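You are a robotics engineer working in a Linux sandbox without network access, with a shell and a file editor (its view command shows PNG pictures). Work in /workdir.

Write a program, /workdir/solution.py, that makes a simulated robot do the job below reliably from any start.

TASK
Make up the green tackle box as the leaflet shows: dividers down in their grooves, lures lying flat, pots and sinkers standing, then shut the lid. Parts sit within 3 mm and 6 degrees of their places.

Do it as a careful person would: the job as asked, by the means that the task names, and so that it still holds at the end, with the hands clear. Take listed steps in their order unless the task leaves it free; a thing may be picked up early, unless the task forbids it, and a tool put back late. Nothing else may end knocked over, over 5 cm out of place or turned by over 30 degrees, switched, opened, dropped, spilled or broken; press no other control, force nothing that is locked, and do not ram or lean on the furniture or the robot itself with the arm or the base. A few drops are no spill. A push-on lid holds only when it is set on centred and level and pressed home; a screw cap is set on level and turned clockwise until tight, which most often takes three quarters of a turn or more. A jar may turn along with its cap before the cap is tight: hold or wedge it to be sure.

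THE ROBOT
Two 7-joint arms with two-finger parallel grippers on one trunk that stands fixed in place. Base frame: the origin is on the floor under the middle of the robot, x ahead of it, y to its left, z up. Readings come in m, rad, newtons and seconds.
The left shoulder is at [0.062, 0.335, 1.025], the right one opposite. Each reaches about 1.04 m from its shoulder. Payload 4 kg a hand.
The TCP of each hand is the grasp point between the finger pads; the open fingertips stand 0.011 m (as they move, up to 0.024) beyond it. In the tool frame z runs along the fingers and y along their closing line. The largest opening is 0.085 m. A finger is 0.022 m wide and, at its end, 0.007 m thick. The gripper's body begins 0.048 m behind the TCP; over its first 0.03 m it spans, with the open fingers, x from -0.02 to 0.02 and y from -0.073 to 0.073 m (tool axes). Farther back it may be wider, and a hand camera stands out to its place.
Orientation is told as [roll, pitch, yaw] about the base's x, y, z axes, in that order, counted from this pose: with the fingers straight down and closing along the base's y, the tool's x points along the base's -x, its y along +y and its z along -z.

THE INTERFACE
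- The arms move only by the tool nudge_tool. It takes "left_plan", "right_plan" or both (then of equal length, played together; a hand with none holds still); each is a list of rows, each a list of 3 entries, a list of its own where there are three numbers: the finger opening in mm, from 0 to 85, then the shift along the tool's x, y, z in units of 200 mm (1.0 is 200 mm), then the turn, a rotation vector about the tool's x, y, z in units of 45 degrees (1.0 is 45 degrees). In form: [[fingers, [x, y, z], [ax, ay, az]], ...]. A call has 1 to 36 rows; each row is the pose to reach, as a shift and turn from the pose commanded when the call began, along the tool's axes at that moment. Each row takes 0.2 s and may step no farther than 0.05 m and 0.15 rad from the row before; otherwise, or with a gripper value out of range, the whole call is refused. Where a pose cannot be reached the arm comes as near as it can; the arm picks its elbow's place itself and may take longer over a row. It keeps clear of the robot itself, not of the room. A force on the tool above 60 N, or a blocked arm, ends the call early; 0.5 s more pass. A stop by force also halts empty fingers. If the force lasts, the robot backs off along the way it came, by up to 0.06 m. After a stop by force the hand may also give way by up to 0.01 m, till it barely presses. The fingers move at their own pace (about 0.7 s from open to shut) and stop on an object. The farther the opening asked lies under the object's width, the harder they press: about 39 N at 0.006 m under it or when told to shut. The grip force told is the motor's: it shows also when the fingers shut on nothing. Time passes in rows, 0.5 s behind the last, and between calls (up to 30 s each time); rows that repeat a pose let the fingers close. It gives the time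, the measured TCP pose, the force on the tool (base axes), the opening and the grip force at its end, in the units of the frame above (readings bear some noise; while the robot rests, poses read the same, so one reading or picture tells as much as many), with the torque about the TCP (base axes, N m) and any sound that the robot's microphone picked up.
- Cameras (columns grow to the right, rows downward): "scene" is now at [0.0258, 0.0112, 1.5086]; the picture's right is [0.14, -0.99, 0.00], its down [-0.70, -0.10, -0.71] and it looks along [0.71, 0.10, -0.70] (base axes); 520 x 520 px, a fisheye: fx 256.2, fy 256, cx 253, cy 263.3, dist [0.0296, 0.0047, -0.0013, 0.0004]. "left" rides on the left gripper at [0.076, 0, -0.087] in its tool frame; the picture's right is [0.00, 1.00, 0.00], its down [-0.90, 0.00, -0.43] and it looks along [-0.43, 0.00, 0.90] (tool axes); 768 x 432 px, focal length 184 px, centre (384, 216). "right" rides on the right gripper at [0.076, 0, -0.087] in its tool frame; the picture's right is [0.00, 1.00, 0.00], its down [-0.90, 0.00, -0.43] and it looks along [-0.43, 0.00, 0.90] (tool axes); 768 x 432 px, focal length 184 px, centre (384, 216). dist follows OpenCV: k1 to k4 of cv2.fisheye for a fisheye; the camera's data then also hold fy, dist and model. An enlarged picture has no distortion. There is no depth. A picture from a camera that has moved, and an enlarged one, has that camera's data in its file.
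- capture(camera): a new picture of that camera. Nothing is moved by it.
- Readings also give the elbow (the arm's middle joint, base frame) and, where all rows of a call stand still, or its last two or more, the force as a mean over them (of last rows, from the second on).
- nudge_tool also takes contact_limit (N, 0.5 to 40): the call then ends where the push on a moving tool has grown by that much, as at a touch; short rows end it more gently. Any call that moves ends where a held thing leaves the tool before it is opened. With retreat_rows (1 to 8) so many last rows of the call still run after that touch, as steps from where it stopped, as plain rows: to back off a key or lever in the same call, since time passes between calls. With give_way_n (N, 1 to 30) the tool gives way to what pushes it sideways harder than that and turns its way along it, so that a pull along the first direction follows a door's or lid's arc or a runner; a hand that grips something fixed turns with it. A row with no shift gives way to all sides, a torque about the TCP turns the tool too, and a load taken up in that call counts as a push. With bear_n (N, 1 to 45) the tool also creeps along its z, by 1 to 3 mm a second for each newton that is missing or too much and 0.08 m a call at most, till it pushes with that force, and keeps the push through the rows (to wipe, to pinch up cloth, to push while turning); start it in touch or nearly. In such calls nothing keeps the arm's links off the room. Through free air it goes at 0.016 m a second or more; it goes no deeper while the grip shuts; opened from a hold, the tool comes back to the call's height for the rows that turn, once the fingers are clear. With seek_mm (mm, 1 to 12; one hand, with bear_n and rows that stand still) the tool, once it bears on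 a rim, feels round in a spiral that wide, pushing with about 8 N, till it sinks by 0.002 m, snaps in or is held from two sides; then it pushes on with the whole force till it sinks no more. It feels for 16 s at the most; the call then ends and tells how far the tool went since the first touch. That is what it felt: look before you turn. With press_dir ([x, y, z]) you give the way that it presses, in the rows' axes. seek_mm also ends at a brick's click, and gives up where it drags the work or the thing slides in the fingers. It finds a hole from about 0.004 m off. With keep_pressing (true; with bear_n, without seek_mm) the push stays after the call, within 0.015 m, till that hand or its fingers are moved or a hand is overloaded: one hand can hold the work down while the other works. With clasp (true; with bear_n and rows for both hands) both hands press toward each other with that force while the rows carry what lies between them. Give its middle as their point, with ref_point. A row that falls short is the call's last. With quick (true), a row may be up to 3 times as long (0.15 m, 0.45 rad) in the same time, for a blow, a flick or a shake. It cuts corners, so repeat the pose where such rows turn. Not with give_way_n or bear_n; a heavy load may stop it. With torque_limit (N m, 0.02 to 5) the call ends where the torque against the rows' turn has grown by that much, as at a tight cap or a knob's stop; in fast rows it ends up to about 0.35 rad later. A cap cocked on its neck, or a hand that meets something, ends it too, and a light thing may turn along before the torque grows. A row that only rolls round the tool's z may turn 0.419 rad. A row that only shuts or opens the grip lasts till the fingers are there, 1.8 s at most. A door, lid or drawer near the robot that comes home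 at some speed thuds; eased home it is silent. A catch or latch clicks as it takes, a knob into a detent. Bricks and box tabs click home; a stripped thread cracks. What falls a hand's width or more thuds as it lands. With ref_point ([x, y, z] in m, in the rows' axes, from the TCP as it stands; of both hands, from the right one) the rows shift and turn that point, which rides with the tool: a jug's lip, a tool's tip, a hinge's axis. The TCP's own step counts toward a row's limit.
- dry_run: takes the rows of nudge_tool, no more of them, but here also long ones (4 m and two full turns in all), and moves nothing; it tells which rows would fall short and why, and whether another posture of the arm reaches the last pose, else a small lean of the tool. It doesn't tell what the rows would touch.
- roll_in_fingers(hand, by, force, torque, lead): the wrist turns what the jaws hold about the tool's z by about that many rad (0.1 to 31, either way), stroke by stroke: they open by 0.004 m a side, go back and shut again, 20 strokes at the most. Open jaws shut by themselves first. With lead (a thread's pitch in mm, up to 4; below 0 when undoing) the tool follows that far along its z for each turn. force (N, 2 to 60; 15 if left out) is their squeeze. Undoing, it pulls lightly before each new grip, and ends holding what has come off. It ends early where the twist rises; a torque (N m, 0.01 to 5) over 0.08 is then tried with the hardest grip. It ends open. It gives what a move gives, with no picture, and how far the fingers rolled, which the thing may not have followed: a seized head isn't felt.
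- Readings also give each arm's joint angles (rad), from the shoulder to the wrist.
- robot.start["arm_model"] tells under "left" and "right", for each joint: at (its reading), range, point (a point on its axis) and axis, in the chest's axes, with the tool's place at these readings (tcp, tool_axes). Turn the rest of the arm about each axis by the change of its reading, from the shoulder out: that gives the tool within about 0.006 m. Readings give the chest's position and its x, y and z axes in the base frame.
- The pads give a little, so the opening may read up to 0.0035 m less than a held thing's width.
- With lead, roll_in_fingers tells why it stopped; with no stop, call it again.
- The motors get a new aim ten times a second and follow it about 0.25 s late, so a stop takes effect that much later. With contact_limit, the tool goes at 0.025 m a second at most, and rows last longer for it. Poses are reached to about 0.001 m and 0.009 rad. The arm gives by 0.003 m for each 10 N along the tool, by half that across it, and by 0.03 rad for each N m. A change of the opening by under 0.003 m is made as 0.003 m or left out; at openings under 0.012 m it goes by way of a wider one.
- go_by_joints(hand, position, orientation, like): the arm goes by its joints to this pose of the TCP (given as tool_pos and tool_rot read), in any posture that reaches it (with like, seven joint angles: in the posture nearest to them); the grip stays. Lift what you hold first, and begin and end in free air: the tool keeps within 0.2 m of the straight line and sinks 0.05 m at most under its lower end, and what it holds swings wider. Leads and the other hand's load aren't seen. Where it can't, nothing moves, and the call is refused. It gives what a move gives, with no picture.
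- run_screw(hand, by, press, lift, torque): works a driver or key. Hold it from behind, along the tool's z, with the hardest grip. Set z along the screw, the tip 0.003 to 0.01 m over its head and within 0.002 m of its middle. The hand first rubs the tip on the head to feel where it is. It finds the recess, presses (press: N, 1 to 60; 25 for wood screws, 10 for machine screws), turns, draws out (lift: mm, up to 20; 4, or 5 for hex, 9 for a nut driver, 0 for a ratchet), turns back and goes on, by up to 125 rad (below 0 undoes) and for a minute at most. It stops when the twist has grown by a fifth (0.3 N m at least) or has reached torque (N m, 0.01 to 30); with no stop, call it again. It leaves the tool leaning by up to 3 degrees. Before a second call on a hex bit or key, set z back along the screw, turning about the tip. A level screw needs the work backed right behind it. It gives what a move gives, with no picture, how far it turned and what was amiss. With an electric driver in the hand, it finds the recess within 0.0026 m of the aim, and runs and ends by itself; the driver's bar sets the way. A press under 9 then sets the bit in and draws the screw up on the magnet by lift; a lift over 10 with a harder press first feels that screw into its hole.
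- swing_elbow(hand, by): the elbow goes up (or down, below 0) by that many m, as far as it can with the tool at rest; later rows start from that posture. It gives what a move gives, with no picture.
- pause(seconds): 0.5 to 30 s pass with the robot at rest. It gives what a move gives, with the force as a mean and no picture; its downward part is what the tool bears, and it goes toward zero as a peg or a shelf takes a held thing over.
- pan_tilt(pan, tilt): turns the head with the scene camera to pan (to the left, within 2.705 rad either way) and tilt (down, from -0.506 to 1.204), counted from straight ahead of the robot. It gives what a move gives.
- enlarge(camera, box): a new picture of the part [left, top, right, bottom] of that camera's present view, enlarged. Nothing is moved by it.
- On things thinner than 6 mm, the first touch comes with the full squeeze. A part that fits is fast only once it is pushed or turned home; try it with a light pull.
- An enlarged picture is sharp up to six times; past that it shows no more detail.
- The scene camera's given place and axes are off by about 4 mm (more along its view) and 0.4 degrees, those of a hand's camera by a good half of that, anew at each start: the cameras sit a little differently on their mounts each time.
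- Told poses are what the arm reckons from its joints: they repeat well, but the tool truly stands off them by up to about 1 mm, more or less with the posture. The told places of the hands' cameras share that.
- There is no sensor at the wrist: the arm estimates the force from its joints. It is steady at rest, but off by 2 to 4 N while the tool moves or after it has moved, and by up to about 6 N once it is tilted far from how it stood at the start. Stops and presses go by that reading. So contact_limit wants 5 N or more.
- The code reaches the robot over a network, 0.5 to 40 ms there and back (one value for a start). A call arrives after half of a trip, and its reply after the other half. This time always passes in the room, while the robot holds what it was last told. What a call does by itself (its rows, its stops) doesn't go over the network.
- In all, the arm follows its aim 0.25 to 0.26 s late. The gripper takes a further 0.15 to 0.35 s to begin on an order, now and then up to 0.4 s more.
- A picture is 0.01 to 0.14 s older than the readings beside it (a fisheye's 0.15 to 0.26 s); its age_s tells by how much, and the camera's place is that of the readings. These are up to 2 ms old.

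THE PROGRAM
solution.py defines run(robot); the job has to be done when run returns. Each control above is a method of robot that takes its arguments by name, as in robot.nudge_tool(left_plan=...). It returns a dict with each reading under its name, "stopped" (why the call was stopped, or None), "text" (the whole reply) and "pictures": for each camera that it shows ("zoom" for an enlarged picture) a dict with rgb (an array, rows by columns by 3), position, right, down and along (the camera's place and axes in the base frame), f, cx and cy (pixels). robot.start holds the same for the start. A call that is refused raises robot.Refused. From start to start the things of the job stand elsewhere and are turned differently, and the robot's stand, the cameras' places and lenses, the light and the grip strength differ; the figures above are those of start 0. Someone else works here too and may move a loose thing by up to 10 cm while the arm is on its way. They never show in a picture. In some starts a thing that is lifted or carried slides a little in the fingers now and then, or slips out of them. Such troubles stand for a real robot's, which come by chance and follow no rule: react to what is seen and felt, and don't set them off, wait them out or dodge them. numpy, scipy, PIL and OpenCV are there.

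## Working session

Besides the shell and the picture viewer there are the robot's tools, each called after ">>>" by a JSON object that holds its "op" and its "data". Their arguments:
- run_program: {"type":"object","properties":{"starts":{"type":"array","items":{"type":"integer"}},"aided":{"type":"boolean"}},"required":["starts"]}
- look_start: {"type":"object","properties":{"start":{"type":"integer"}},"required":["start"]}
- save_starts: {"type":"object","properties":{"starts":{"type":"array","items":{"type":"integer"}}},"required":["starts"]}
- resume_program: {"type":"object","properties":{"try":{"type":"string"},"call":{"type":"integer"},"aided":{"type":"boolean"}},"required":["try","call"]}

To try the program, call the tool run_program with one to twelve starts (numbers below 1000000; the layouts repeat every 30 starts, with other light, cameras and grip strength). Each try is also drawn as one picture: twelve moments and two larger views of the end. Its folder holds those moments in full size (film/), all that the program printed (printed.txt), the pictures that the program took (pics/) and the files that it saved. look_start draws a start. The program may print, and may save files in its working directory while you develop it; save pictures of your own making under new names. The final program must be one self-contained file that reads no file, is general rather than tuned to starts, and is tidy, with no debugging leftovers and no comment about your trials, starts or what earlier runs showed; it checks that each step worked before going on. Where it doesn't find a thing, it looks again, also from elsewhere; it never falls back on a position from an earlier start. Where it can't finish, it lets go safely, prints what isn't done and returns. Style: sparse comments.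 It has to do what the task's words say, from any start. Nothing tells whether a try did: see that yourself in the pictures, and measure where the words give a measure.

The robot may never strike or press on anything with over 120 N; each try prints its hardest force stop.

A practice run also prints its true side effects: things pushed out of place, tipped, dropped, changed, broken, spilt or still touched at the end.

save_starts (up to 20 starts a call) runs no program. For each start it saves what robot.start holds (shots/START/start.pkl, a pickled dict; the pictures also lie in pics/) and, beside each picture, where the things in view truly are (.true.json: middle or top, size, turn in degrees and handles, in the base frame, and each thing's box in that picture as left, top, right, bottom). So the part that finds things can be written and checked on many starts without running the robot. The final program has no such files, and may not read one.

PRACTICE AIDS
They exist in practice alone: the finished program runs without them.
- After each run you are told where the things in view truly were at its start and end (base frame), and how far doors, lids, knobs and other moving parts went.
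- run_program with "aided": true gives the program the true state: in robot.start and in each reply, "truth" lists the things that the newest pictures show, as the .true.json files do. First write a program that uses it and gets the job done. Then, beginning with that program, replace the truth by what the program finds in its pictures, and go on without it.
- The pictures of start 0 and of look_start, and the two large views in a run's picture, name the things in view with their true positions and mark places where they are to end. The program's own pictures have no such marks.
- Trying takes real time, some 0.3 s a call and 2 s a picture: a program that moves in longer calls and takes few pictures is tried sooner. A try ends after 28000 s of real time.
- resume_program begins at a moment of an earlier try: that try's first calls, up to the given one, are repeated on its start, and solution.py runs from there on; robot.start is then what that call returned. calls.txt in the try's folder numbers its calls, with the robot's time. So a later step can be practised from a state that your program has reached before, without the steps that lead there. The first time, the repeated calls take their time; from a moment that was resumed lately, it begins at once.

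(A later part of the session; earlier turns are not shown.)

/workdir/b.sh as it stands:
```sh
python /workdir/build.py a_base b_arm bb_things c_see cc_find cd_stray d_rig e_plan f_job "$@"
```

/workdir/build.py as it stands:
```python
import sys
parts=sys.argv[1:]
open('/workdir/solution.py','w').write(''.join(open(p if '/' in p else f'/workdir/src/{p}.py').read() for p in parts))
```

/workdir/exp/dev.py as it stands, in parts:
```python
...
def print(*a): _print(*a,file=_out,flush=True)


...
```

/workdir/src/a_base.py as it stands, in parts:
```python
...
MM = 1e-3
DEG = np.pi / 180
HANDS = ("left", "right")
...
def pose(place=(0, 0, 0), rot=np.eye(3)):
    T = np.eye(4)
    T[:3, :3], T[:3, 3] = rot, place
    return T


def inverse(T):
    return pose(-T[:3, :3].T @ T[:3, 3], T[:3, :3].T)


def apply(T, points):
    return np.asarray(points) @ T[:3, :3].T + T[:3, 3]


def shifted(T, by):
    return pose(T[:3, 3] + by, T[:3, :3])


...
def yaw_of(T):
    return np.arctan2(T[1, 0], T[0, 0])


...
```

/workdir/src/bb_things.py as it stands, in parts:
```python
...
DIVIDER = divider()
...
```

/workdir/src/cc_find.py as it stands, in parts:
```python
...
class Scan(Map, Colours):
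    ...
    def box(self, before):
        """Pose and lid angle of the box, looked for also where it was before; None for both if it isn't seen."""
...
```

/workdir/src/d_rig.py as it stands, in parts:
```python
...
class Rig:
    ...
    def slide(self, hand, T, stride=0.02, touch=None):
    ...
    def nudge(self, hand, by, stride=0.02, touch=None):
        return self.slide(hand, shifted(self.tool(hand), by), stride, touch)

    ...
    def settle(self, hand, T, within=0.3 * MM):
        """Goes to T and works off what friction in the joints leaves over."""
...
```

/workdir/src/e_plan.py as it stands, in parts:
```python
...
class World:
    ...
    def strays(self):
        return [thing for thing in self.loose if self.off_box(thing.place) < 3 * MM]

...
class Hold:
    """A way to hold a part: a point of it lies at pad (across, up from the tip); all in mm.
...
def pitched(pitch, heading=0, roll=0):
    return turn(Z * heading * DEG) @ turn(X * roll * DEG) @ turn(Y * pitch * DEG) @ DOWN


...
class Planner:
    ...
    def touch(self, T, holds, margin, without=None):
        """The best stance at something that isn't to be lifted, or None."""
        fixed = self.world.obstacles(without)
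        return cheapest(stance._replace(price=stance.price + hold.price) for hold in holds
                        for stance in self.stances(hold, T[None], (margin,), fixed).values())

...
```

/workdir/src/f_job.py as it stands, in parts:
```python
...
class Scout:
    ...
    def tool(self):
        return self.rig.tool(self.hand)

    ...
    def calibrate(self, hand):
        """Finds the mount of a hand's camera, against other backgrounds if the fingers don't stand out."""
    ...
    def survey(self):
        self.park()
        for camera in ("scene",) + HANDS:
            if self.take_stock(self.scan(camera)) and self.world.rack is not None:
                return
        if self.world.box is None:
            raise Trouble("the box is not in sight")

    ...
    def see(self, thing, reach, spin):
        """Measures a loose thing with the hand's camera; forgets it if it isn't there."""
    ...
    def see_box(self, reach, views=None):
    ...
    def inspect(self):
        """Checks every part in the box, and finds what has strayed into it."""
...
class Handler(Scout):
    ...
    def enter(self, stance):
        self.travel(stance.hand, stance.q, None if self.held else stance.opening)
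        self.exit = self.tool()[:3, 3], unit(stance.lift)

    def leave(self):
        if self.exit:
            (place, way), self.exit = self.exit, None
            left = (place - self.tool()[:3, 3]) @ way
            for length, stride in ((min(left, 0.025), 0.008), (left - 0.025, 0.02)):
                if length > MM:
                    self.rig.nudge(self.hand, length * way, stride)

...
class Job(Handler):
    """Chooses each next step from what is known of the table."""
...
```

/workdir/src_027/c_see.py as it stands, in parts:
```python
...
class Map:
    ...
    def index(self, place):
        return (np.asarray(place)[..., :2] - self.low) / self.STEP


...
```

```bash
cd /workdir && grep -v "^      \(see\|roll\|pinch\|book\)" runs/059_start211/log.txt | cut -c1-170 | sed -n 1,95p; tail -45 runs/059_start211/log.txt | cut -c1-170
```

```text
cal left 0.85 [ 76.5  -1.5 -83.4]
cal right 0.91 [ 74.1   0.7 -84. ]
[13 19s] survey
      stock True missing [] lid 125 whi0.92 ora0.87 gre0.85 red0.65 yel0.70 blu0.81 sin0.80 sin0.76 sin0.74
[22 23s] prepare
[22 23s] make_room  [-0.999  0.051 -0.   ] 
[22 23s] take divider@[0.45  0.288 0.761] left p0.3 w2.5 o19.5 lean0
[42 60s] put left p0.3 w2.5 o9.0 lean0
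[58 81s] take divider@[0.441 0.325 0.761] left p0.4 w2.5 o19.5 lean0
[70 101s] put left p0.2 w2.5 o9.0 lean0
[90 124s] take divider@[0.431 0.357 0.761] left p0.4 w2.5 o19.5 lean0
[103 145s] put left p0.7 w2.5 o9.0 lean0
[121 167s] take divider@[0.421 0.389 0.761] left p0.4 w2.5 o19.5 lean0
[133 186s] put left p0.3 w2.5 o9.0 lean0
[148 199s] take divider@[0.4   0.454 0.761] left p0.4 w2.5 o19.5 lean0
[162 214s] put left p-0.1 w2.5 o9.0 lean0
[182 232s] take divider@[0.411 0.422 0.761] left p0.4 w2.5 o19.5 lean0
[194 244s] put left p-0.1 w2.5 o9.0 lean0
[215 263s] take orange crank@[0.603 0.471 0.748] left p-0.4 w24 o41 lean0
[225 280s] put left p1.5 w24 o26 lean0
[246 298s] take white popper@[0.62  0.272 0.748] left p-0.3 w22 o39 lean0
[262 315s] put left p1.5 w22 o24 lean0
[282 333s] take green minnow@[0.439 0.169 0.748] left p-0.4 w20 o37 lean0
[299 352s] put left p1.5 w20 o22 lean0
[317 369s] take yellow shot pot@[ 0.755 -0.032  0.753] right p2.2 w28 o45 lean40
[329 394s] put right p2.6 w28 o30 lean40
[348 412s] take blue swivel pot@[ 0.618 -0.316  0.753] right p-0.5 w28 o45 lean0
[359 432s] put right p2.3 w28 o30 lean0
[379 449s] take sinker@[0.442 0.091 0.751] right p0.7 w16.3 o33.3 lean45
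[390 477s] put right p3.1 w16.3 o20.3 lean45
[408 501s] take sinker@[ 0.627 -0.261  0.751] right p0.7 w16.3 o33.3 lean45
[421 522s] put right p3.1 w16.3 o20.3 lean45
[439 547s] take sinker@[ 0.619 -0.074  0.751] right p1.1 w16.3 o33.3 lean45
[454 562s] put right p2.9 w16.3 o20.3 lean45
[472 578s] fetch red bead pot@[0.691 0.076 0.753]
[472 578s] make_room  [-0.986  0.11  -0.129]
[472 578s] draw_box [-0.077  0.     0.   ]
   [488 630s] stopped in row 16 (left hand): touch
      blocked in draw_box short [ 2.1 23.2 -0.8] force [ 0. -2.  1.] tip [  80.9 -111.    26.4] w 6.0
Looking again: something is in the fingers' way
[491 633s] survey
      stock True missing [] lid 125 red0.68
[498 636s] inspect
[507 660s] clear yellow shot pot@[0.567 0.087 0.757] box[ 0. 33. 17.]
[507 660s] shove yellow shot pot@[0.567 0.087 0.757] box[ 0. 33. 17.] left p1.9 w28 o31.5 lean40
[517 673s] clear yellow shot pot@[0.567 0.085 0.757] box[ 1. 34. 17.]
[517 673s] shove yellow shot pot@[0.567 0.085 0.757] box[ 1. 34. 17.] left p2.9 w28 o35 lean40
[534 687s] clear blue swivel pot@[0.569 0.038 0.757] box[49. 32. 17.]
[534 687s] shove blue swivel pot@[0.569 0.038 0.757] box[49. 32. 17.] left p1.2 w28 o31.5 lean40
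[551 709s] clear sinker@[0.574 0.003 0.755] box[85. 34. 15.]
[551 709s] take sinker@[ 0.575 -0.02   0.755] box[109.  33.  15.] right p3.7 w16 o20 lean0
[555 740s] inspect
      locate white popper [ 73. -28.  12.] t0 q0.68 err [-2. -0.  0.] t3 4.6s
      locate green minnow [-70.  31.  12.] t0 q0.72 err [-1. -1. -0.] t3 3.5s
      locate sinker [85. 34. 15.] t0 q0.86 err [-1. -1. -2.] t0 0.5s
      locate white popper [ 73. -28.  12.] t0 q0.68 err [-2. -0.  0.] t3 4.0s
      locate green minnow [-70.  31.  12.] t0 q0.72 err [-1. -1. -0.] t3 4.2s
      locate sinker [109.  33.  15.] t0 q0.85 err [-1. -0. -2.] t0 0.5s
      locate white popper [ 73. -28.  12.] t0 q0.68 err [-2. -0.  0.] t3 3.8s
      locate green minnow [-70.  31.  12.] t0 q0.72 err [-1. -1. -0.] t3 3.7s
      locate green minnow [-71.  32.  12.] t0 q0.60 err [ 0. -0. -0.] t3 4.5s
 like0.65 like0.63 like0.73 like0.74 like0.64 like0.55 like0.69 like0.73      locate white popper [ 73. -28.  12.] t0 q0.68 err [-2. -0.  0.] t3 4.1s
      locate white popper [ 73. -28.  12.] t0 q0.61 err [-2. -0.  0.] t3 6.0s
 like0.72 like0.64 like0.68 like0.61 like0.66 like0.78 like0.83 like0.73      book 0 [0.3 0.6 0.4] -0.0 q0.88 
[586 843s] clear sinker@[0.573 0.003 0.755] box[85. 34. 15.]
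[586 843s] take sinker@[ 0.574 -0.02   0.755] box[109.  33.  15.] right p3.8 w16 o20 lean0
[590 886s] inspect
      locate green minnow [-70.  31.  12.] t0 q0.74 err [-1. -1. -0.] t3 5.1s
      locate sinker [85. 34. 15.] t0 q0.85 err [-1. -1. -2.] t0 0.5s
      locate green minnow [-70.  31.  12.] t0 q0.74 err [-1. -1. -0.] t3 5.4s
      locate sinker [109.  33.  15.] t0 q0.85 err [-1. -0. -2.] t0 0.6s
      locate green minnow [-70.  31.  12.] t0 q0.74 err [-1. -1. -0.] t3 7.3s
      locate green minnow [-71.  32.  12.] t0 q0.62 err [ 0. -0. -0.] t3 5.5s
 like0.70 like0.62 like0.72 like0.76 like0.71 like0.57 like0.70 like0.76      book 0 [0.3 0.6 0.2] -0.0 q0.88 
[610 948s] clear sinker@[0.573 0.003 0.755] box[85. 34. 15.]
[610 948s] take sinker@[ 0.574 -0.02   0.755] box[109.  33.  15.] right p3.8 w16 o20 lean0
[613 989s] inspect
      locate green minnow [-70.  31.  12.] t0 q0.73 err [-1. -1. -0.] t3 3.0s
      locate sinker [85. 34. 15.] t0 q0.86 err [-1. -1. -2.] t0 0.8s
      locate green minnow [-70.  31.  12.] t0 q0.73 err [-1. -1. -0.] t3 3.0s
      locate sinker [109.  33.  15.] t0 q0.85 err [-1. -1. -2.] t0 0.5s
      locate green minnow [-70.  31.  12.] t0 q0.73 err [-1. -1. -0.] t3 3.0s
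      locate green minnow [-71.  32.  12.] t0 q0.63 err [ 0. -0. -0.] t3 5.8s
 like0.72 like0.61 like0.70 like0.76 like0.69 like0.59 like0.72 like0.73      book 0 [0.3 0.6 0.2] 0.0 q0.87 
[633 1045s] clear sinker@[0.573 0.003 0.755] box[85. 34. 15.]
[633 1045s] take sinker@[ 0.574 -0.021  0.755] box[109.  33.  15.] right p3.8 w16 o20 lean0
[636 1087s] inspect
      locate green minnow [-70.  31.  12.] t0 q0.73 err [-1. -1. -0.] t3 5.6s
      locate sinker [109.  33.  15.] t0 q0.86 err [-1. -0. -2.] t0 0.5s
      locate green minnow [-70.  31.  12.] t0 q0.73 err [-1. -1. -0.] t3 5.0s
      locate sinker [85. 34. 15.] t0 q0.85 err [-1. -1. -2.] t0 0.5s
      locate green minnow [-70.  31.  12.] t0 q0.73 err [-1. -1. -0.] t3 6.4s
      locate green minnow [-71.  32.  12.] t0 q0.58 err [ 0. -0. -0.] t3 8.2s
 like0.66 like0.61 like0.72 like0.73 like0.67 like0.57 like0.73 like0.72      book 0 [0.2 0.6 0.3] -0.0 q0.87 
[656 1149s] clear sinker@[ 0.574 -0.02   0.755] box[109.  33.  15.]
      locate green minnow [-71.  32.  12.] t0 q0.63 err [ 0. -0. -0.] t3 3.5s
 like0.72 like0.59 like0.69 like0.74 like0.72 like0.57 like0.69 like0.74      book 0 [0.3 0.6 0.4] 0.0 q0.88 
      book 1 [-0.2  0.7  0.6] 0.4 q0.86 
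      book 3 [-0.3  0.7  0.5] -0.1 q0.83 
      book 4 [-0.3  0.7  0.6] 0.0 q0.87 
      book 5 [-0.3 -0.5  0.5] -0.1 q0.85 
      book 6 [ 0.3 -0.2 -0. ] 0.3 q0.76 
      book 14 [-1.4 -0.3 -0. ] -0.0 q0.81 
      book 9 [-1.1 -0.8 -0. ] 0.0 q0.76 
      book 10 [ 1.8 -0.5 -0. ] 0.0 q0.82 
      book 7 [1.2 1.8 0. ] 0.6 q0.64 
      book 12 [0.6 4.4 0. ] 0.0 q0.86 LOOSE
      book 13 [-0.3  3.6  0. ] 0.0 q0.83 LOOSE
      book 8 [1.  2.8 0. ] 6.2 q0.63 LOOSE
[881 1887s] clear sinker@[0.573 0.004 0.755] box[85. 34. 15.]
      book 12 [0.6 4.4 0. ] 0.0 q0.86 LOOSE
[881 1887s] take sinker@[0.573 0.004 0.755] box[85. 34. 15.] right p3.7 w16 o20 lean0
      see q0.73 [0.5 0.4] t0
[884 1905s] inspect
      locate green minnow [-70.  31.  12.] t0 q0.72 err [-1. -1. -0.] t3 3.3s
      locate sinker [85. 34. 15.] t0 q0.87 err [-1. -0. -2.] t0 0.5s
      locate green minnow [-70.  31.  12.] t0 q0.72 err [-1. -1. -0.] t3 3.2s
      locate sinker [109.  33.  15.] t0 q0.85 err [-1. -0. -2.] t0 0.6s
      locate green minnow [-70.  31.  12.] t0 q0.72 err [-1. -1. -0.] t3 3.5s
      locate green minnow [-71.  33.  12.] t0 q0.63 err [ 1. -0. -0.] t3 3.1s
 like0.71 like0.64 like0.70 like0.73 like0.70 like0.60 like0.69 like0.76      book 0 [0.3 0.7 0.3] 0.1 q0.88 
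      book 1 [-0.1  0.7  0.2] 0.5 q0.86 
      book 3 [-0.3  0.7  0.6] -0.0 q0.87 
      book 4 [-0.3  0.7  0.6] 0.1 q0.86 
      book 5 [-0.3 -0.5  0.3] -0.0 q0.86 
      book 6 [ 0.3 -0.2 -0. ] 0.3 q0.78 
      book 14 [-1.3 -0.3 -0. ] -0.0 q0.81 
      book 9 [-1.1 -0.8 -0. ] 0.0 q0.76 
      book 10 [ 1.8 -0.6 -0. ] 0.0 q0.82 
      book 7 [1.2 1.8 0. ] 0.6 q0.68 
      book 12 [0.7 4.5 0. ] 0.0 q0.87 LOOSE
      book 13 [-0.1  3.8  0. ] 0.0 q0.85 LOOSE
      book 8 [0.9 3.  0. ] 6.1 q0.63 LOOSE
[904 1962s] clear sinker@[0.573 0.004 0.755] box[85. 34. 15.]
      book 12 [0.7 4.5 0. ] 0.0 q0.87 LOOSE
[904 1962s] take sinker@[0.573 0.004 0.755] box[85. 34. 15.] right p3.7 w16 o20 lean0
      see q0.75 [0.2 0.2] t0
Stopped: too many tries to look. Not done: divider, green minnow, red bead pot, sinker, sinker, shutting the lid.
[907 1980s] withdraw
END divid -0,1,z19,t0 | divid 0,-0,z19,t0 | divid -0,1,z19,t0 | divid 149,-72,z15,t0 | divid 0,2,z19,t0 | divid 0,1,z19,t0 | minno 1,1,z12,t3,y-6 | poppe 1,2,z12,t3,y-1 |
```

```bash
cd /workdir && for r in runs/*_start1 runs/*_start121 runs/*_start151 runs/*_start211; do echo "== $r"; grep -h "make_room\|draw_box\|fetch\|take red\|coax\|shove red" $r/log.txt 2>/dev/null | cut -c1-130 | head -8; done; echo; grep -l "draw_box" runs/0[45]*/log.txt | while read f; do echo $f $(grep -h "\] draw_box" $f | tr '\n' ' '); done
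```

```text
== runs/002_start1
== runs/004_start1
== runs/005_start1
== runs/027_start1
[422 509s] make_room  [-0.993  0.043 -0.114]
[422 509s] draw_box [-0.075  0.     0.   ]
[438 561s] take red bead pot@[0.703 0.082 0.753] left p4.0 w28 o45 lean40
[442 572s] take red bead pot@[0.698 0.078 0.753] left p3.5 w27.5 o44.5 lean45
[467 620s] take red bead pot@[ 0.513 -0.161  0.753] right p-0.5 w28 o45 lean0
[493 656s] draw_box [ 0.075 -0.    -0.   ]
[519 701s] coax white popper@[0.559 0.014 0.753] box[ 72. -32.  12.] right p0.0 w0 o0 lean0 [ 0.006 -0.     0.   ]
[539 746s] coax white popper@[0.559 0.013 0.752] box[ 72. -33.  12.] right p0.0 w0 o0 lean0 [ 0.006 -0.     0.   ]
== runs/038_start121
[20 18s] make_room  [-0.997  0.072 -0.   ] 
[422 544s] fetch red bead pot@[0.707 0.069 0.753]
[422 544s] make_room  [-0.983  0.15  -0.102]
[422 544s] draw_box [-0.044  0.     0.   ]
[488 639s] take red bead pot@[0.707 0.068 0.753] right p8.2 w27.5 o44.5 lean60
[492 656s] fetch red bead pot@[0.697 0.08  0.753]
[492 656s] make_room  [-0.995  0.04  -0.087]
[492 656s] draw_box [-0.044  0.     0.   ]
== runs/049_start151
[22 22s] make_room  [-0.998  0.067 -0.   ] 
[569 794s] fetch red bead pot@[0.703 0.07  0.753]
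[569 794s] make_room  [-0.984  0.134 -0.114]
[569 794s] draw_box [-0.077  0.     0.   ]
[702 967s] take red bead pot@[0.702 0.07  0.753] left p3.7 w28 o45 lean40
[738 1012s] draw_box [ 0.077 -0.    -0.   ]
== runs/057_start211
== runs/058_start211
== runs/059_start211
[22 23s] make_room  [-0.999  0.051 -0.   ] 
[472 578s] fetch red bead pot@[0.691 0.076 0.753]
[472 578s] make_room  [-0.986  0.11  -0.129]
[472 578s] draw_box [-0.077  0.     0.   ]
      blocked in draw_box short [ 2.1 23.2 -0.8] force [ 0. -2.  1.] tip [  80.9 -111.    26.4] w 6.0

runs/042_start122/log.txt [22 23s] draw_box [-0.044 0. 0. ]
runs/048_start134/log.txt [726 1031s] draw_box [-0.044 0. 0. ]
runs/048_start139/log.txt [43 76s] draw_box [ 0.022 -0.038 0. ]
runs/049_start144/log.txt [21 21s] draw_box [ 0.022 -0.038 0. ]
runs/049_start145/log.txt [40 52s] draw_box [ 0.022 -0.038 0. ]
runs/049_start147/log.txt [22 23s] draw_box [ 0.022 -0.038 0. ]
runs/049_start151/log.txt [569 794s] draw_box [-0.077 0. 0. ] [738 1012s] draw_box [ 0.077 -0. -0. ]
runs/049_start152/log.txt [22 22s] draw_box [-0.044 0. 0. ]
runs/049_start154/log.txt [345 432s] draw_box [-0.022 -0.038 0. ]
runs/051_start156/log.txt [32 48s] draw_box [-0.022 0.038 0. ]
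runs/059_start205/log.txt [33 49s] draw_box [ 0.022 -0.038 0. ]
runs/059_start211/log.txt [472 578s] draw_box [-0.077 0. 0. ]
runs/059_start212/log.txt [22 22s] draw_box [-0.044 0. 0. ]
runs/059_start214/log.txt [366 467s] draw_box [ 0. -0.044 0. ]
runs/059_start216/log.txt [185 312s] draw_box [-0.022 0.038 0. ]
```

```bash
cd /workdir && sed -n 1,200p runs/059_start219/log.txt | grep -v "^      \(roll\|pinch\|book\)" | cut -c1-170 | sed -n 14,60p; cat exp/init.py; cat exp/x.py | head -40; sed -n 45,89p src/b_arm.py
```

```text
[68 95s] put left p0.2 w2.5 o9.0 lean0
   [75 108s] stopped (left hand): the held thing left the tool
Looking again: stopped (left hand): the held thing left the tool; the commanded pose is now the measured one
[76 108s] survey
      stock True missing [] lid 125 whi0.86 ora0.87 gre0.86 red0.85 yel0.87 blu0.83 sin0.80 sin0.78 sin0.78
[83 112s] inspect
      locate divider [86. 25.  5.] t90 q0.80 err [-0.  0.  0.] t90 1.2s
      locate divider [86. 25.  5.] t90 q0.79 err [-1.  0.  0.] t90 2.5s
[101 154s] clear divider@[ 0.6   -0.057  0.745] box[86. 25.  5.] tilt90
[101 154s] coax divider@[ 0.6   -0.057  0.745] box[86. 25.  5.] tilt90 left p0.3 w0 o0 lean0 [0.004 0.013 0.   ]
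      see q0.80 [-0.3  1.1] t90
   [108 183s] stopped in row 9 (left hand): touch
[113 190s] inspect
      locate divider [86. 26.  5.] t90 q0.82 err [-0.  0. -0.] t90 1.1s
      locate divider [86. 26.  5.] t90 q0.79 err [-0.  0. -0.] t90 2.2s
[131 231s] clear divider@[ 0.601 -0.057  0.745] box[86. 26.  5.] tilt90
[131 231s] coax divider@[ 0.601 -0.057  0.745] box[86. 26.  5.] tilt90 left p0.3 w0 o0 lean0 [0.004 0.013 0.   ]
      see q0.84 [0.1 0.4] t90
   [137 273s] stopped in row 9 (left hand): touch
[142 279s] inspect
      locate divider [86. 26.  5.] t90 q0.81 err [-0.  0. -0.] t90 3.3s
      locate divider [86. 26.  5.] t90 q0.73 err [ 0.  1. -0.] t90 4.0s
[160 322s] clear divider@[ 0.601 -0.056  0.745] box[86. 26.  5.] tilt90
[160 322s] coax divider@[ 0.601 -0.056  0.745] box[86. 26.  5.] tilt90 left p0.3 w0 o0 lean0 [0.003 0.013 0.   ]
      see q0.79 [-0.2  0.3] t90
   [166 364s] stopped in row 9 (left hand): touch
[171 370s] inspect
      locate divider [86. 26.  5.] t90 q0.80 err [ 0. -1. -0.] t90 1.5s
      locate divider [86. 26.  5.] t90 q0.74 err [ 1. -1. -0.] t90 4.0s
[189 412s] clear divider@[ 0.602 -0.057  0.745] box[86. 26.  5.] tilt90
[189 412s] coax divider@[ 0.602 -0.057  0.745] box[86. 26.  5.] tilt90 left p0.3 w0 o0 lean0 [0.003 0.013 0.   ]
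      see q0.81 [-0.1 -0.5] t90
   [199 456s] stopped in row 9 (left hand): touch
[204 463s] inspect
      locate divider [86. 26.  5.] t90 q0.81 err [ 0. -1. -0.] t90 1.4s
      locate divider [86. 26.  5.] t90 q0.80 err [ 0. -0. -0.] t90 6.7s
[222 504s] clear divider@[ 0.601 -0.056  0.745] box[86. 26.  5.] tilt90
[222 504s] coax divider@[ 0.601 -0.056  0.745] box[86. 26.  5.] tilt90 left p0.3 w0 o0 lean0 [0.003 0.013 0.   ]
      see q0.79 [ 0.3 -0.5] t90
   [228 546s] stopped in row 9 (left hand): touch
[233 552s] inspect
      locate divider [86. 26.  5.] t90 q0.81 err [ 0. -1. -0.] t90 3.2s
      locate divider [86. 26.  5.] t90 q0.70 err [ 0. -0. -0.] t90 2.3s
[251 594s] clear divider@[ 0.601 -0.056  0.745] box[86. 26.  5.] tilt90
[251 594s] coax divider@[ 0.601 -0.056  0.745] box[86. 26.  5.] tilt90 left p0.3 w0 o0 lean0 [0.003 0.013 0.   ]
      see q0.83 [ 0.1 -0.4] t90
   [257 635s] stopped in row 9 (left hand): touch
def init_from_truth(robot):
    job=Job(robot)
    for h in HANDS: job.calibrate(h)
    job.survey(); robot.capture(camera='scene'); w=job.world; w.loose=[t for t in w.loose if not w.racked(t) and w.off_box(t.place)>0 and t.quality>0.6]
    t=[t for t in robot.truth if t['name'].endswith('tackle box')][0]; w.box[:2,3]=t['centre'][:2]
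    for s,(k,r,n) in enumerate(LEAFLET):
        if any(k.name in u['name'] and np.linalg.norm(u['centre'][:2]-w.seat(s)[:2,3])<0.008 for u in robot.truth):
            w.packed[s]=inverse(w.box)@w.seat(s)
            if k.form=='lure':
                u=robot.things(k.name)[0]
                if np.cos(u['yaw']*DEG-yaw_of(w.box))<0: w.packed[s]=w.packed[s]@pose(rot=turn(Z*np.pi))
    job.prepared=True; print('packed',sorted(w.packed)); return job
def _run_rest(job):
    upset=False
    while not job.shut:
        try:
            if upset: job.regroup()
            upset=False; job.step()
        except Trouble as e: print('Looking again',e); job.count("x",None,16); upset=True
    job.withdraw()
def main(robot):
    job=Job(robot); rig=job.rig
    print(robot.start['text'][:1500])
    r=robot.capture(camera='left'); r=robot.enlarge(camera='left',box=[284,200,484,312]); print(robot.truth)
    rig.overlook(np.array([0.65,0.1,0.85]),40); print([t for t in robot.truth if 'tackle' in t['name']])
    print(rig.tool('left'))
    def forward(self, q):
        """Tool poses, joint points and joint axes."""
        q = np.atleast_2d(q) - self.zero
        R, t = np.tile(np.eye(3), (len(q), 1, 1)), np.zeros((len(q), 3))
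        points, axes = [], []
        for K, point, axis, angle in zip(self.skews, self.points, self.axes, q.T[..., None, None]):
            points.append(R @ point + t)
            axes.append(R @ axis)
            R = R @ (np.eye(3) + np.sin(angle) * K + (1 - np.cos(angle)) * (K @ K))
            t = points[-1] - R @ point
        T = np.tile(np.eye(4), (len(q), 1, 1))
        T[:, :3, :3], T[:, :3, 3] = R, t
        return T @ self.tool, np.stack(points, 1), np.stack(axes, 1)

    def solve(self, T, swivel, guess=None):
        """Postures for the poses T with the third joint at swivel, and whether each is sound."""
        place, pointing = T[:, :3, 3], T[:, :3, 2]
        if guess is None:
            q = np.tile([0, 0.7, 0, 1.4, 0, 1.1, 0.0], (len(T), 1))
            wrist = place - 0.31 * pointing - self.points[1]
            q[:, 0] = self.axes[0, 2] * np.arctan2(wrist[:, 1], wrist[:, 0]) + 0.5 * swivel
        else:
            q = guess.copy()
        q[:, 2] = swivel
        free = [0, 1, 3, 4, 5]
        for _ in range(14 if guess is None else 6):
            now, points, axes = self.forward(q)
            z = now[:, None, :3, 2]
            miss = np.hstack([place - now[:, :3, 3], 0.3 * np.cross(z[:, 0], pointing)])
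            J = np.concatenate([np.cross(axes, now[:, None, :3, 3] - points),
                                0.3 * (axes - z * (axes * z).sum(2, keepdims=True))], 2)[:, free]
            step = np.linalg.solve(J @ J.transpose(0, 2, 1) + 1e-4 * np.eye(5), J @ miss[..., None])[..., 0]
            q[:, free] += step * np.minimum(1, 0.5 / (np.abs(step).max(1, keepdims=True) + 1e-9))
            q[:, 3] = np.maximum(q[:, 3], 0.15)
        have, want = now[:, :3, 0], T[:, :3, 0]
        q[:, 6] += np.arctan2((np.cross(have, want) * axes[:, 6]).sum(1), (have * want).sum(1))
        q[:, 6] = (q[:, 6] + np.pi) % (2 * np.pi) - np.pi
        inside = ((q > self.limits[:, 0] + 0.08) & (q < self.limits[:, 1] - 0.08)).all(1)
        return q, inside & (np.linalg.norm(miss, axis=1) < 1.5 * MM)

    def links(self, q):
        T, points, _ = self.forward(q)
        flange = T[:, :3, 3] - 0.2 * T[:, :3, 2]
        line = np.stack([points[:, 1], points[:, 3], points[:, 5], flange], 1)
        return T, rods(line[:, :-1], line[:, 1:], 0.052)
```

```bash
cd /workdir && sed -n 1,32p src/b_arm.py; sed -n 98,112p runs/059_start219/calls.txt | cut -c1-260; cat > exp/x.py <<'E'
def main(robot):
    job=Job(robot); rig=job.rig; w=job.world
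    for h in HANDS: job.calibrate(h)
    job.survey(); job.inspect()
    d=w.strays()[0]; hand='left'
    def at(): return np.round(apply(inverse(w.box),d.place)/MM,1), round((yaw_of(inverse(w.box)@d.T@inverse(DIVIDER.fallen)))/DEG,1)
    def trial(name,point,rot,pad,press,way,stride=3*MM):
        hold=Hold(point,rot,0,pad)
        T=pose(d.place+1.25*MM*Z,w.box[:3,:3])
        st=job.planner.touch(T,[hold],0,d)
        if st is None: return print(name,'no stance')
        job.enter(st); job.see_box(14*MM); job.see(d,5*MM,8*DEG); a=at()
        tips=pose(d.place+1.25*MM*Z,w.box[:3,:3])@hold.tool; h=st.hand
        rig.settle(h,shifted(tips,0.035*Z),0.5*MM)
        t=rig.slide(h,shifted(tips,-6*MM*Z),4*MM,touch=5); z=(rig.tool(h)-tips)[2,3]/MM
        rig.nudge(h,-press*MM*Z,MM); f0=np.array(rig.now[h+'_force'])@w.box[:3,:3]; p0=rig.tool(h)
        rig.nudge(h,w.box[:3,:3]@np.array([*way,0])*MM,stride); f1=np.array(rig.now[h+'_force'])@w.box[:3,:3]; went=(rig.tool(h)-p0)[:3,3]@w.box[:3,:3]/MM
        rig.nudge(h,(press+4)*MM*Z,2*MM); job.leave(); job.see_box(3*MM); job.see(d,14*MM,25*DEG)
        print('TRIAL',name,'touch',t,round(z,1),'f',f0.round(),f1.round(),'went',went.round(1),a,'->',at())
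    trial('flat light',(0,0,0),pitched(0),(0,0),0.6,(0,4))
    trial('flat hard',(0,0,0),pitched(0),(0,0),6,(-8,0))
    trial('corner',(-5,0,0),pitched(20),(-11,0),2,(-8,0))
    trial('corner2',(0,0,0),pitched(-12),(11,0),2,(-8,0))
    trial('rolled',(0,0,0),pitched(0,0,8),(0,0),2,(-8,0))
    trial('fast',(0,0,0),pitched(0),(0,0),2,(-8,0),0.02)
E
sh b.sh exp/dev.py exp/init.py exp/x.py
```

```text
# ---------------------------------------------------------------- the arms

PARKED = np.array([0.0, 0.0, 0.0, 1.45, 0.0, 1.6, 0.0])


def tip_depth(opening):
    """How far the fingertips stand beyond the TCP; both in mm."""
    return float(np.interp(opening, [0, 10, 30, 50, 70, 85], [24.4, 24.3, 23.4, 20.9, 16.3, 10.7]))


def gripper(opening):
    w, tip = opening / 2, tip_depth(opening)
    out, back = (np.interp(opening, [0, 10, 30, 50, 85], at) for at in ([56, 58, 60.5, 63, 63], [64, 67, 72, 77, 88]))
    parts = []
    for s in (-1, 1):
        outer, inner = rods(np.array([[0, s * (w + 24.5), tip - 50], [0, s * (w + 7), tip - 44]]) * MM,
                            np.array([[0, s * out, -back], [0, s * 13.2, -78]]) * MM, 6.2 * MM)
        outer[3], inner[3] = 7.5 * MM, 13.5 * MM
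        parts += [block((-11, 11), (s * w, s * (w + 6.5)), (tip - 37.5, tip)),
                  block((-7.5, 7.5), (s * w, s * (w + 13)), (tip - 48, tip - 6)),
                  block((-7.5, 7.5), (s * w, s * (w + 21)), (tip - 50, tip - 34)), outer, inner]
    return np.array(parts + [
        block((-8, 8), (-out, out), (-90, -back), 6.5),
        block((-38, 38), (-42, 42), (-240, -85), 2),
        block((-20, 20), (-42, 42), (-85, -68), 2),
        block((-54, -30), (-30, 30), (-121, -78), 3),
        block((63, 97), (-16, 16), (-116, -79), 3),
        block((0, 75), (-46, 46), (-176, -123), 3)])


98 149.1 s enlarge
99 154.2 s go_by_joints
100 154.2 s enlarge
101 154.3 s enlarge
102 173.2 s nudge_tool
103 177.8 s go_by_joints
104 177.8 s enlarge
105 177.9 s enlarge
106 180.3 s nudge_tool
107 181.0 s nudge_tool
108 183.4 s nudge_tool
109 184.5 s nudge_tool
110 186.1 s nudge_tool
111 187.2 s nudge_tool
112 188.6 s nudge_tool
```

>>> {"op": "resume_program", "data": {"try": "059_start219", "call": 83, "aided": true}}

```text
start 219: the program ran to its end; ended at 153 s after 34 calls; force stops 0; side effects: none; picture: runs/060_start219/film.png
truly, at the start (base frame, m): green tackle box middle [0.575, 0.029, 0.757], turned -90.0 degrees; box divider middle [0.408, 0.436, 0.761], turned -80.0 degrees; box divider middle [0.414, 0.403, 0.761], turned -80.0 degrees; box divider middle [0.42, 0.369, 0.761], turned -80.0 degrees; box divider middle [0.426, 0.336, 0.761], turned -80.0 degrees; box divider middle [0.432, 0.302, 0.761], turned -80.0 degrees; box divider middle [0.438, 0.269, 0.761], turned -80.0 degrees; green minnow lure middle [0.576, 0.495, 0.748], turned 66.0 degrees; white popper lure middle [0.542, 0.401, 0.748], turned 142.0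 degrees; orange crank lure middle [0.635, 0.229, 0.748], turned -82.0 degrees; yellow shot pot middle [0.462, 0.045, 0.753], turned 35.0 degrees; blue swivel pot middle [0.503, -0.163, 0.753], turned 29.0 degrees; red bead pot middle [0.474, -0.302, 0.753], turned -140.0 degrees; bell sinker middle [0.46, -0.022, 0.753], turned 89.0 degrees; bell sinker middle [0.575, -0.156, 0.753], turned 149.0 degrees; bell sinker middle [0.554, -0.334, 0.753], turned 72.0 degrees
truly, at the end (base frame, m): green tackle box middle [0.575, 0.029, 0.757], turned -90.0 degrees; box divider middle [0.408, 0.436, 0.761], turned -80.0 degrees; box divider middle [0.414, 0.403, 0.761], turned -80.0 degrees; box divider middle [0.42, 0.369, 0.761], turned -80.0 degrees; box divider middle [0.426, 0.336, 0.761], turned -80.0 degrees; box divider middle [0.601, -0.057, 0.745], turned -1.0 degrees; box divider middle [0.605, 0.053, 0.759], turned 90.0 degrees; green minnow lure middle [0.576, 0.495, 0.748], turned 66.0 degrees; white popper lure middle [0.542, 0.401, 0.748], turned 142.0 degrees; orange crank lure middle [0.635, 0.229, 0.748], turned -82.0 degrees; yellow shot pot middle [0.462, 0.045, 0.753], turned 35.0 degrees; blue swivel pot middle [0.503, -0.163, 0.753], turned 29.0 degrees; red bead pot middle [0.474, -0.302, 0.753], turned -140.0 degrees; bell sinker middle [0.46, -0.022, 0.753], turned 89.0 degrees; bell sinker middle [0.575, -0.156, 0.753], turned 149.0 degrees; bell sinker middle [0.554, -0.334, 0.753], turned 72.0 degrees
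```

```bash
cd /workdir && cat runs/060_start219/log.txt | cut -c1-220
```

```text
cal left 0.92 [ 75.4  -0.3 -85.2]
cal right 0.91 [ 73.8   1.4 -85.8]
[13 124s] survey
      stock True missing [] lid 125 whi0.87 ora0.88 gre0.86 red0.86 yel0.87 blu0.82 sin0.82 sin0.80 sin0.78
[22 128s] inspect
Traceback (most recent call last):
  File "solution.py", line 2624, in run
    main(robot); report(robot,JOBS[-1])
    ~~~~^^^^^^^
  File "solution.py", line 2663, in main
    d=w.strays()[0]; hand='left'
      ~~~~~~~~~~^^^
IndexError: list index out of range
```

```bash
cd /workdir && sed -i 's/job.survey(); job.inspect()/job.survey(); w.loose=[t for t in w.loose if not w.racked(t)]; w.loose+=[Thing(DIVIDER,w.rack@s) for s in RACK_SLOTS[:4]]; w.packed[0]=inverse(w.box)@w.seat(0); job.inspect()/' exp/x.py && sh b.sh exp/dev.py exp/init.py exp/x.py
```

```text
(no output)
```

>>> {"op": "resume_program", "data": {"try": "059_start219", "call": 83, "aided": true}}

```text
start 219: the program ran to its end; ended at 271 s after 127 calls; force stops 0; side effects: none; picture: runs/061_start219/film.png
truly, at the start (base frame, m): green tackle box middle [0.575, 0.029, 0.757], turned -90.0 degrees; box divider middle [0.408, 0.436, 0.761], turned -80.0 degrees; box divider middle [0.414, 0.403, 0.761], turned -80.0 degrees; box divider middle [0.42, 0.369, 0.761], turned -80.0 degrees; box divider middle [0.426, 0.336, 0.761], turned -80.0 degrees; box divider middle [0.432, 0.302, 0.761], turned -80.0 degrees; box divider middle [0.438, 0.269, 0.761], turned -80.0 degrees; green minnow lure middle [0.576, 0.495, 0.748], turned 66.0 degrees; white popper lure middle [0.542, 0.401, 0.748], turned 142.0 degrees; orange crank lure middle [0.635, 0.229, 0.748], turned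 -82.0 degrees; yellow shot pot middle [0.462, 0.045, 0.753], turned 35.0 degrees; blue swivel pot middle [0.503, -0.163, 0.753], turned 29.0 degrees; red bead pot middle [0.474, -0.302, 0.753], turned -140.0 degrees; bell sinker middle [0.46, -0.022, 0.753], turned 89.0 degrees; bell sinker middle [0.575, -0.156, 0.753], turned 149.0 degrees; bell sinker middle [0.554, -0.334, 0.753], turned 72.0 degrees
truly, at the end (base frame, m): green tackle box middle [0.575, 0.029, 0.757], turned -90.0 degrees; box divider middle [0.408, 0.436, 0.761], turned -80.0 degrees; box divider middle [0.414, 0.403, 0.761], turned -80.0 degrees; box divider middle [0.42, 0.369, 0.761], turned -80.0 degrees; box divider middle [0.426, 0.336, 0.761], turned -80.0 degrees; box divider middle [0.601, -0.056, 0.745], turned -1.0 degrees; box divider middle [0.605, 0.053, 0.759], turned 90.0 degrees; green minnow lure middle [0.576, 0.495, 0.748], turned 66.0 degrees; white popper lure middle [0.542, 0.401, 0.748], turned 142.0 degrees; orange crank lure middle [0.635, 0.229, 0.748], turned -82.0 degrees; yellow shot pot middle [0.462, 0.045, 0.753], turned 35.0 degrees; blue swivel pot middle [0.503, -0.163, 0.753], turned 29.0 degrees; red bead pot middle [0.474, -0.302, 0.753], turned -140.0 degrees; bell sinker middle [0.46, -0.022, 0.753], turned 89.0 degrees; tackle box lid middle [0.675, 0.03, 0.825], turned to 125.0 degrees (shut 0.0, open 125.0); leaflet middle [0.822, 0.305, 0.873], turned -88.0 degrees
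truly, parts that move: tackle box lid turns from 0 (shut) to 125 (open) degrees: 125 at the start, 125 to 125 on the way, 125 at the end
```

```bash
cd /workdir && cat runs/061_start219/log.txt | cut -c1-220
```

```text
cal left 0.92 [ 75.4  -0.3 -85.2]
cal right 0.91 [ 73.8   1.4 -85.8]
[13 125s] survey
      stock True missing [] lid 125 whi0.88 ora0.88 gre0.86 red0.86 yel0.87 blu0.82 sin0.82 sin0.80 sin0.77
[22 129s] inspect
      locate divider [86. 26.  5.] t90 q0.79 err [-0. -0. -0.] t90 1.5s
      locate divider [86. 26.  5.] t90 q0.71 err [-0.  0. -0.] t90 1.6s
      book 0 [0.1 0.3 0. ] 0.0 q0.88 
      book 2 [ -5.4 -17.6   1.2] 0.0 q0.71 LOOSE
      see q0.65 [0.1 0.3] t90
   [48 190s] stopped in row 11 (right hand): touch
      see q0.75 [-0.2  0.3] t90
TRIAL flat light touch True -1.0 f [-1.  1.  2.] [ 2. -1.  3.] went [-0.7  4.6 -0.2] (array([86.2, 25.7,  5.2]), np.float64(108.0)) -> (array([86.1, 26. ,  5.2]), np.float64(107.7))
      see q0.66 [-0.3  1. ] t90
   [60 202s] stopped in row 11 (right hand): touch
      see q0.70 [0.1 0.1] t90
TRIAL flat hard touch True -0.8 f [ 2. -2. 11.] [ 5. -1. 11.] went [-4.7  1.9  0.2] (array([85.1, 25.4,  5.2]), np.float64(107.7)) -> (array([85.6, 26. ,  5.2]), np.float64(107.8))
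      see q0.71 [0.3 0. ] t90
   [76 221s] stopped in row 11 (right hand): touch
      see q0.80 [ 0.  -0.1] t90
TRIAL corner touch True -0.9 f [ 1. -1.  5.] [1. 1. 5.] went [-6.3  0.8  0.1] (array([85.8, 25.9,  5.2]), np.float64(108.1)) -> (array([85.7, 26.1,  5.2]), np.float64(107.5))
      see q0.71 [-0.2  0.1] t90
   [92 238s] stopped in row 11 (right hand): touch
      see q0.70 [-0.2  0.5] t90
TRIAL corner2 touch True -0.9 f [-1. -1.  6.] [3. 1. 3.] went [-6.4  0.6  0.2] (array([85.9, 25.9,  5.2]), np.float64(107.7)) -> (array([85.4, 25.9,  5.2]), np.float64(107.9))
      see q0.80 [0.2 0.3] t90
   [105 253s] stopped in row 11 (right hand): touch
      see q0.82 [0.4 0. ] t90
TRIAL rolled touch True -0.6 f [0. 0. 4.] [3. 1. 3.] went [-5.5  1.3  0.3] (array([85.7, 26. ,  5.2]), np.float64(107.9)) -> (array([86.2, 25.9,  5.2]), np.float64(108.0))
      see q0.66 [0.3 0.7] t90
   [117 265s] stopped in row 11 (right hand): touch
      see q0.70 [ 0.4 -0.4] t90
TRIAL fast touch True -0.6 f [-1.  1.  3.] [1. 0. 3.] went [-6.3  0.2  0. ] (array([85.6, 25.9,  5.2]), np.float64(107.6)) -> (array([86.3, 26.3,  5.2]), np.float64(107.9))
END divid -312,-136,z21,t0 | divid -279,-130,z21,t0 | divid -245,-124,z21,t0 | divid -211,-118,z21,t0 | divid -11,-4,z5,t90 | divid 0,1,z19,t0 | minno -394,-27,z8,t3,y-24 | poppe -444,-2,z8,t3,y52 | crank -188,90,z8,t3,y
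```

```bash
cd /workdir && python - <<'E'
s=open('exp/x.py').read()
s=s[:s.index("    trial('flat light'")]
s=s.replace("st=job.planner.touch(T,[hold],0,d)","st=job.planner.touch(T,[hold],0,d)")
s+='''    trial('long edge 12',(0,14.75+2.5,0),pitched(12,90),(-11,0),1,(-10,-3))
    trial('long edge 20',(0,14.75+2,0),pitched(20,90),(-11,0),1,(-10,-3))
    trial('end edge',(27.5+1.3,0,0),pitched(8),(-11,0),1,(-8,0))
    trial('long edge 12 b',(0,14.75+2.5,0),pitched(12,90),(-11,0),1,(-10,-6))
    trial('other edge 12',(0,-14.75-2.5,0),pitched(12,-90),(-11,0),1,(-10,6))
'''
open('exp/x.py','w').write(s)
E
sh b.sh exp/dev.py exp/init.py exp/x.py
```

```text
(no output)
```

>>> {"op": "resume_program", "data": {"try": "059_start219", "call": 83, "aided": true}}

```text
start 219: the program ran to its end; ended at 216 s after 74 calls; force stops 0; side effects: none; picture: runs/062_start219/film.png
truly, at the start (base frame, m): green tackle box middle [0.575, 0.029, 0.757], turned -90.0 degrees; box divider middle [0.408, 0.436, 0.761], turned -80.0 degrees; box divider middle [0.414, 0.403, 0.761], turned -80.0 degrees; box divider middle [0.42, 0.369, 0.761], turned -80.0 degrees; box divider middle [0.426, 0.336, 0.761], turned -80.0 degrees; box divider middle [0.432, 0.302, 0.761], turned -80.0 degrees; box divider middle [0.438, 0.269, 0.761], turned -80.0 degrees; green minnow lure middle [0.576, 0.495, 0.748], turned 66.0 degrees; white popper lure middle [0.542, 0.401, 0.748], turned 142.0 degrees; orange crank lure middle [0.635, 0.229, 0.748], turned -82.0 degrees; yellow shot pot middle [0.462, 0.045, 0.753], turned 35.0 degrees; blue swivel pot middle [0.503, -0.163, 0.753], turned 29.0 degrees; red bead pot middle [0.474, -0.302, 0.753], turned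 -140.0 degrees; bell sinker middle [0.46, -0.022, 0.753], turned 89.0 degrees; bell sinker middle [0.575, -0.156, 0.753], turned 149.0 degrees; bell sinker middle [0.554, -0.334, 0.753], turned 72.0 degrees
truly, at the end (base frame, m): green tackle box middle [0.575, 0.029, 0.757], turned -90.0 degrees; box divider middle [0.408, 0.436, 0.761], turned -80.0 degrees; box divider middle [0.414, 0.403, 0.761], turned -80.0 degrees; box divider middle [0.42, 0.369, 0.761], turned -80.0 degrees; box divider middle [0.426, 0.336, 0.761], turned -80.0 degrees; box divider middle [0.603, -0.054, 0.745], turned -1.0 degrees; box divider middle [0.605, 0.053, 0.759], turned 90.0 degrees; green minnow lure middle [0.576, 0.495, 0.748], turned 66.0 degrees; white popper lure middle [0.542, 0.401, 0.748], turned 142.0 degrees; orange crank lure middle [0.635, 0.229, 0.748], turned -82.0 degrees; yellow shot pot middle [0.462, 0.045, 0.753], turned 35.0 degrees; blue swivel pot middle [0.503, -0.163, 0.753], turned 29.0 degrees; red bead pot middle [0.474, -0.302, 0.753], turned -140.0 degrees; bell sinker middle [0.575, -0.156, 0.753], turned 149.0 degrees; bell sinker middle [0.554, -0.334, 0.753], turned 72.0 degrees; tackle box lid middle [0.675, 0.029, 0.825], turned to 125.0 degrees (shut 0.0, open 125.0)
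truly, parts that move: tackle box lid turns from 0 (shut) to 125 (open) degrees: 125 at the start, 125 to 125 on the way, 125 at the end
```

```bash
cd /workdir && grep -v "see q" runs/062_start219/log.txt | tail -n +10 | cut -c1-220
```

```text
long edge 12 no stance
long edge 20 no stance
   [48 189s] stopped in row 11 (right hand): touch
TRIAL end edge touch True -0.8 f [-1. -0.  3.] [0. 1. 2.] went [-6.2 -0.5  0. ] (array([86.1, 25.9,  5.2]), np.float64(107.9)) -> (array([85.7, 26.4,  5.2]), np.float64(107.9))
long edge 12 b no stance
   [64 210s] stopped in row 11 (right hand): touch
TRIAL other edge 12 touch True -0.7 f [1. 1. 2.] [ 3. -3.  4.] went [-7.8  5.8  0. ] (array([85.9, 25.4,  5.2]), np.float64(108.0)) -> (array([83.2, 27.5,  5.2]), np.float64(108.0))
END divid -311,-137,z21,t0 | divid -278,-131,z21,t0 | divid -244,-125,z21,t0 | divid -211,-119,z21,t0 | divid 11,-2,z5,t90 | divid 0,1,z19,t0 | minno -394,-28,z8,t3,y-24 | poppe -444,-3,z8,t3,y52 | crank -188,90,z8,t3,y8
```

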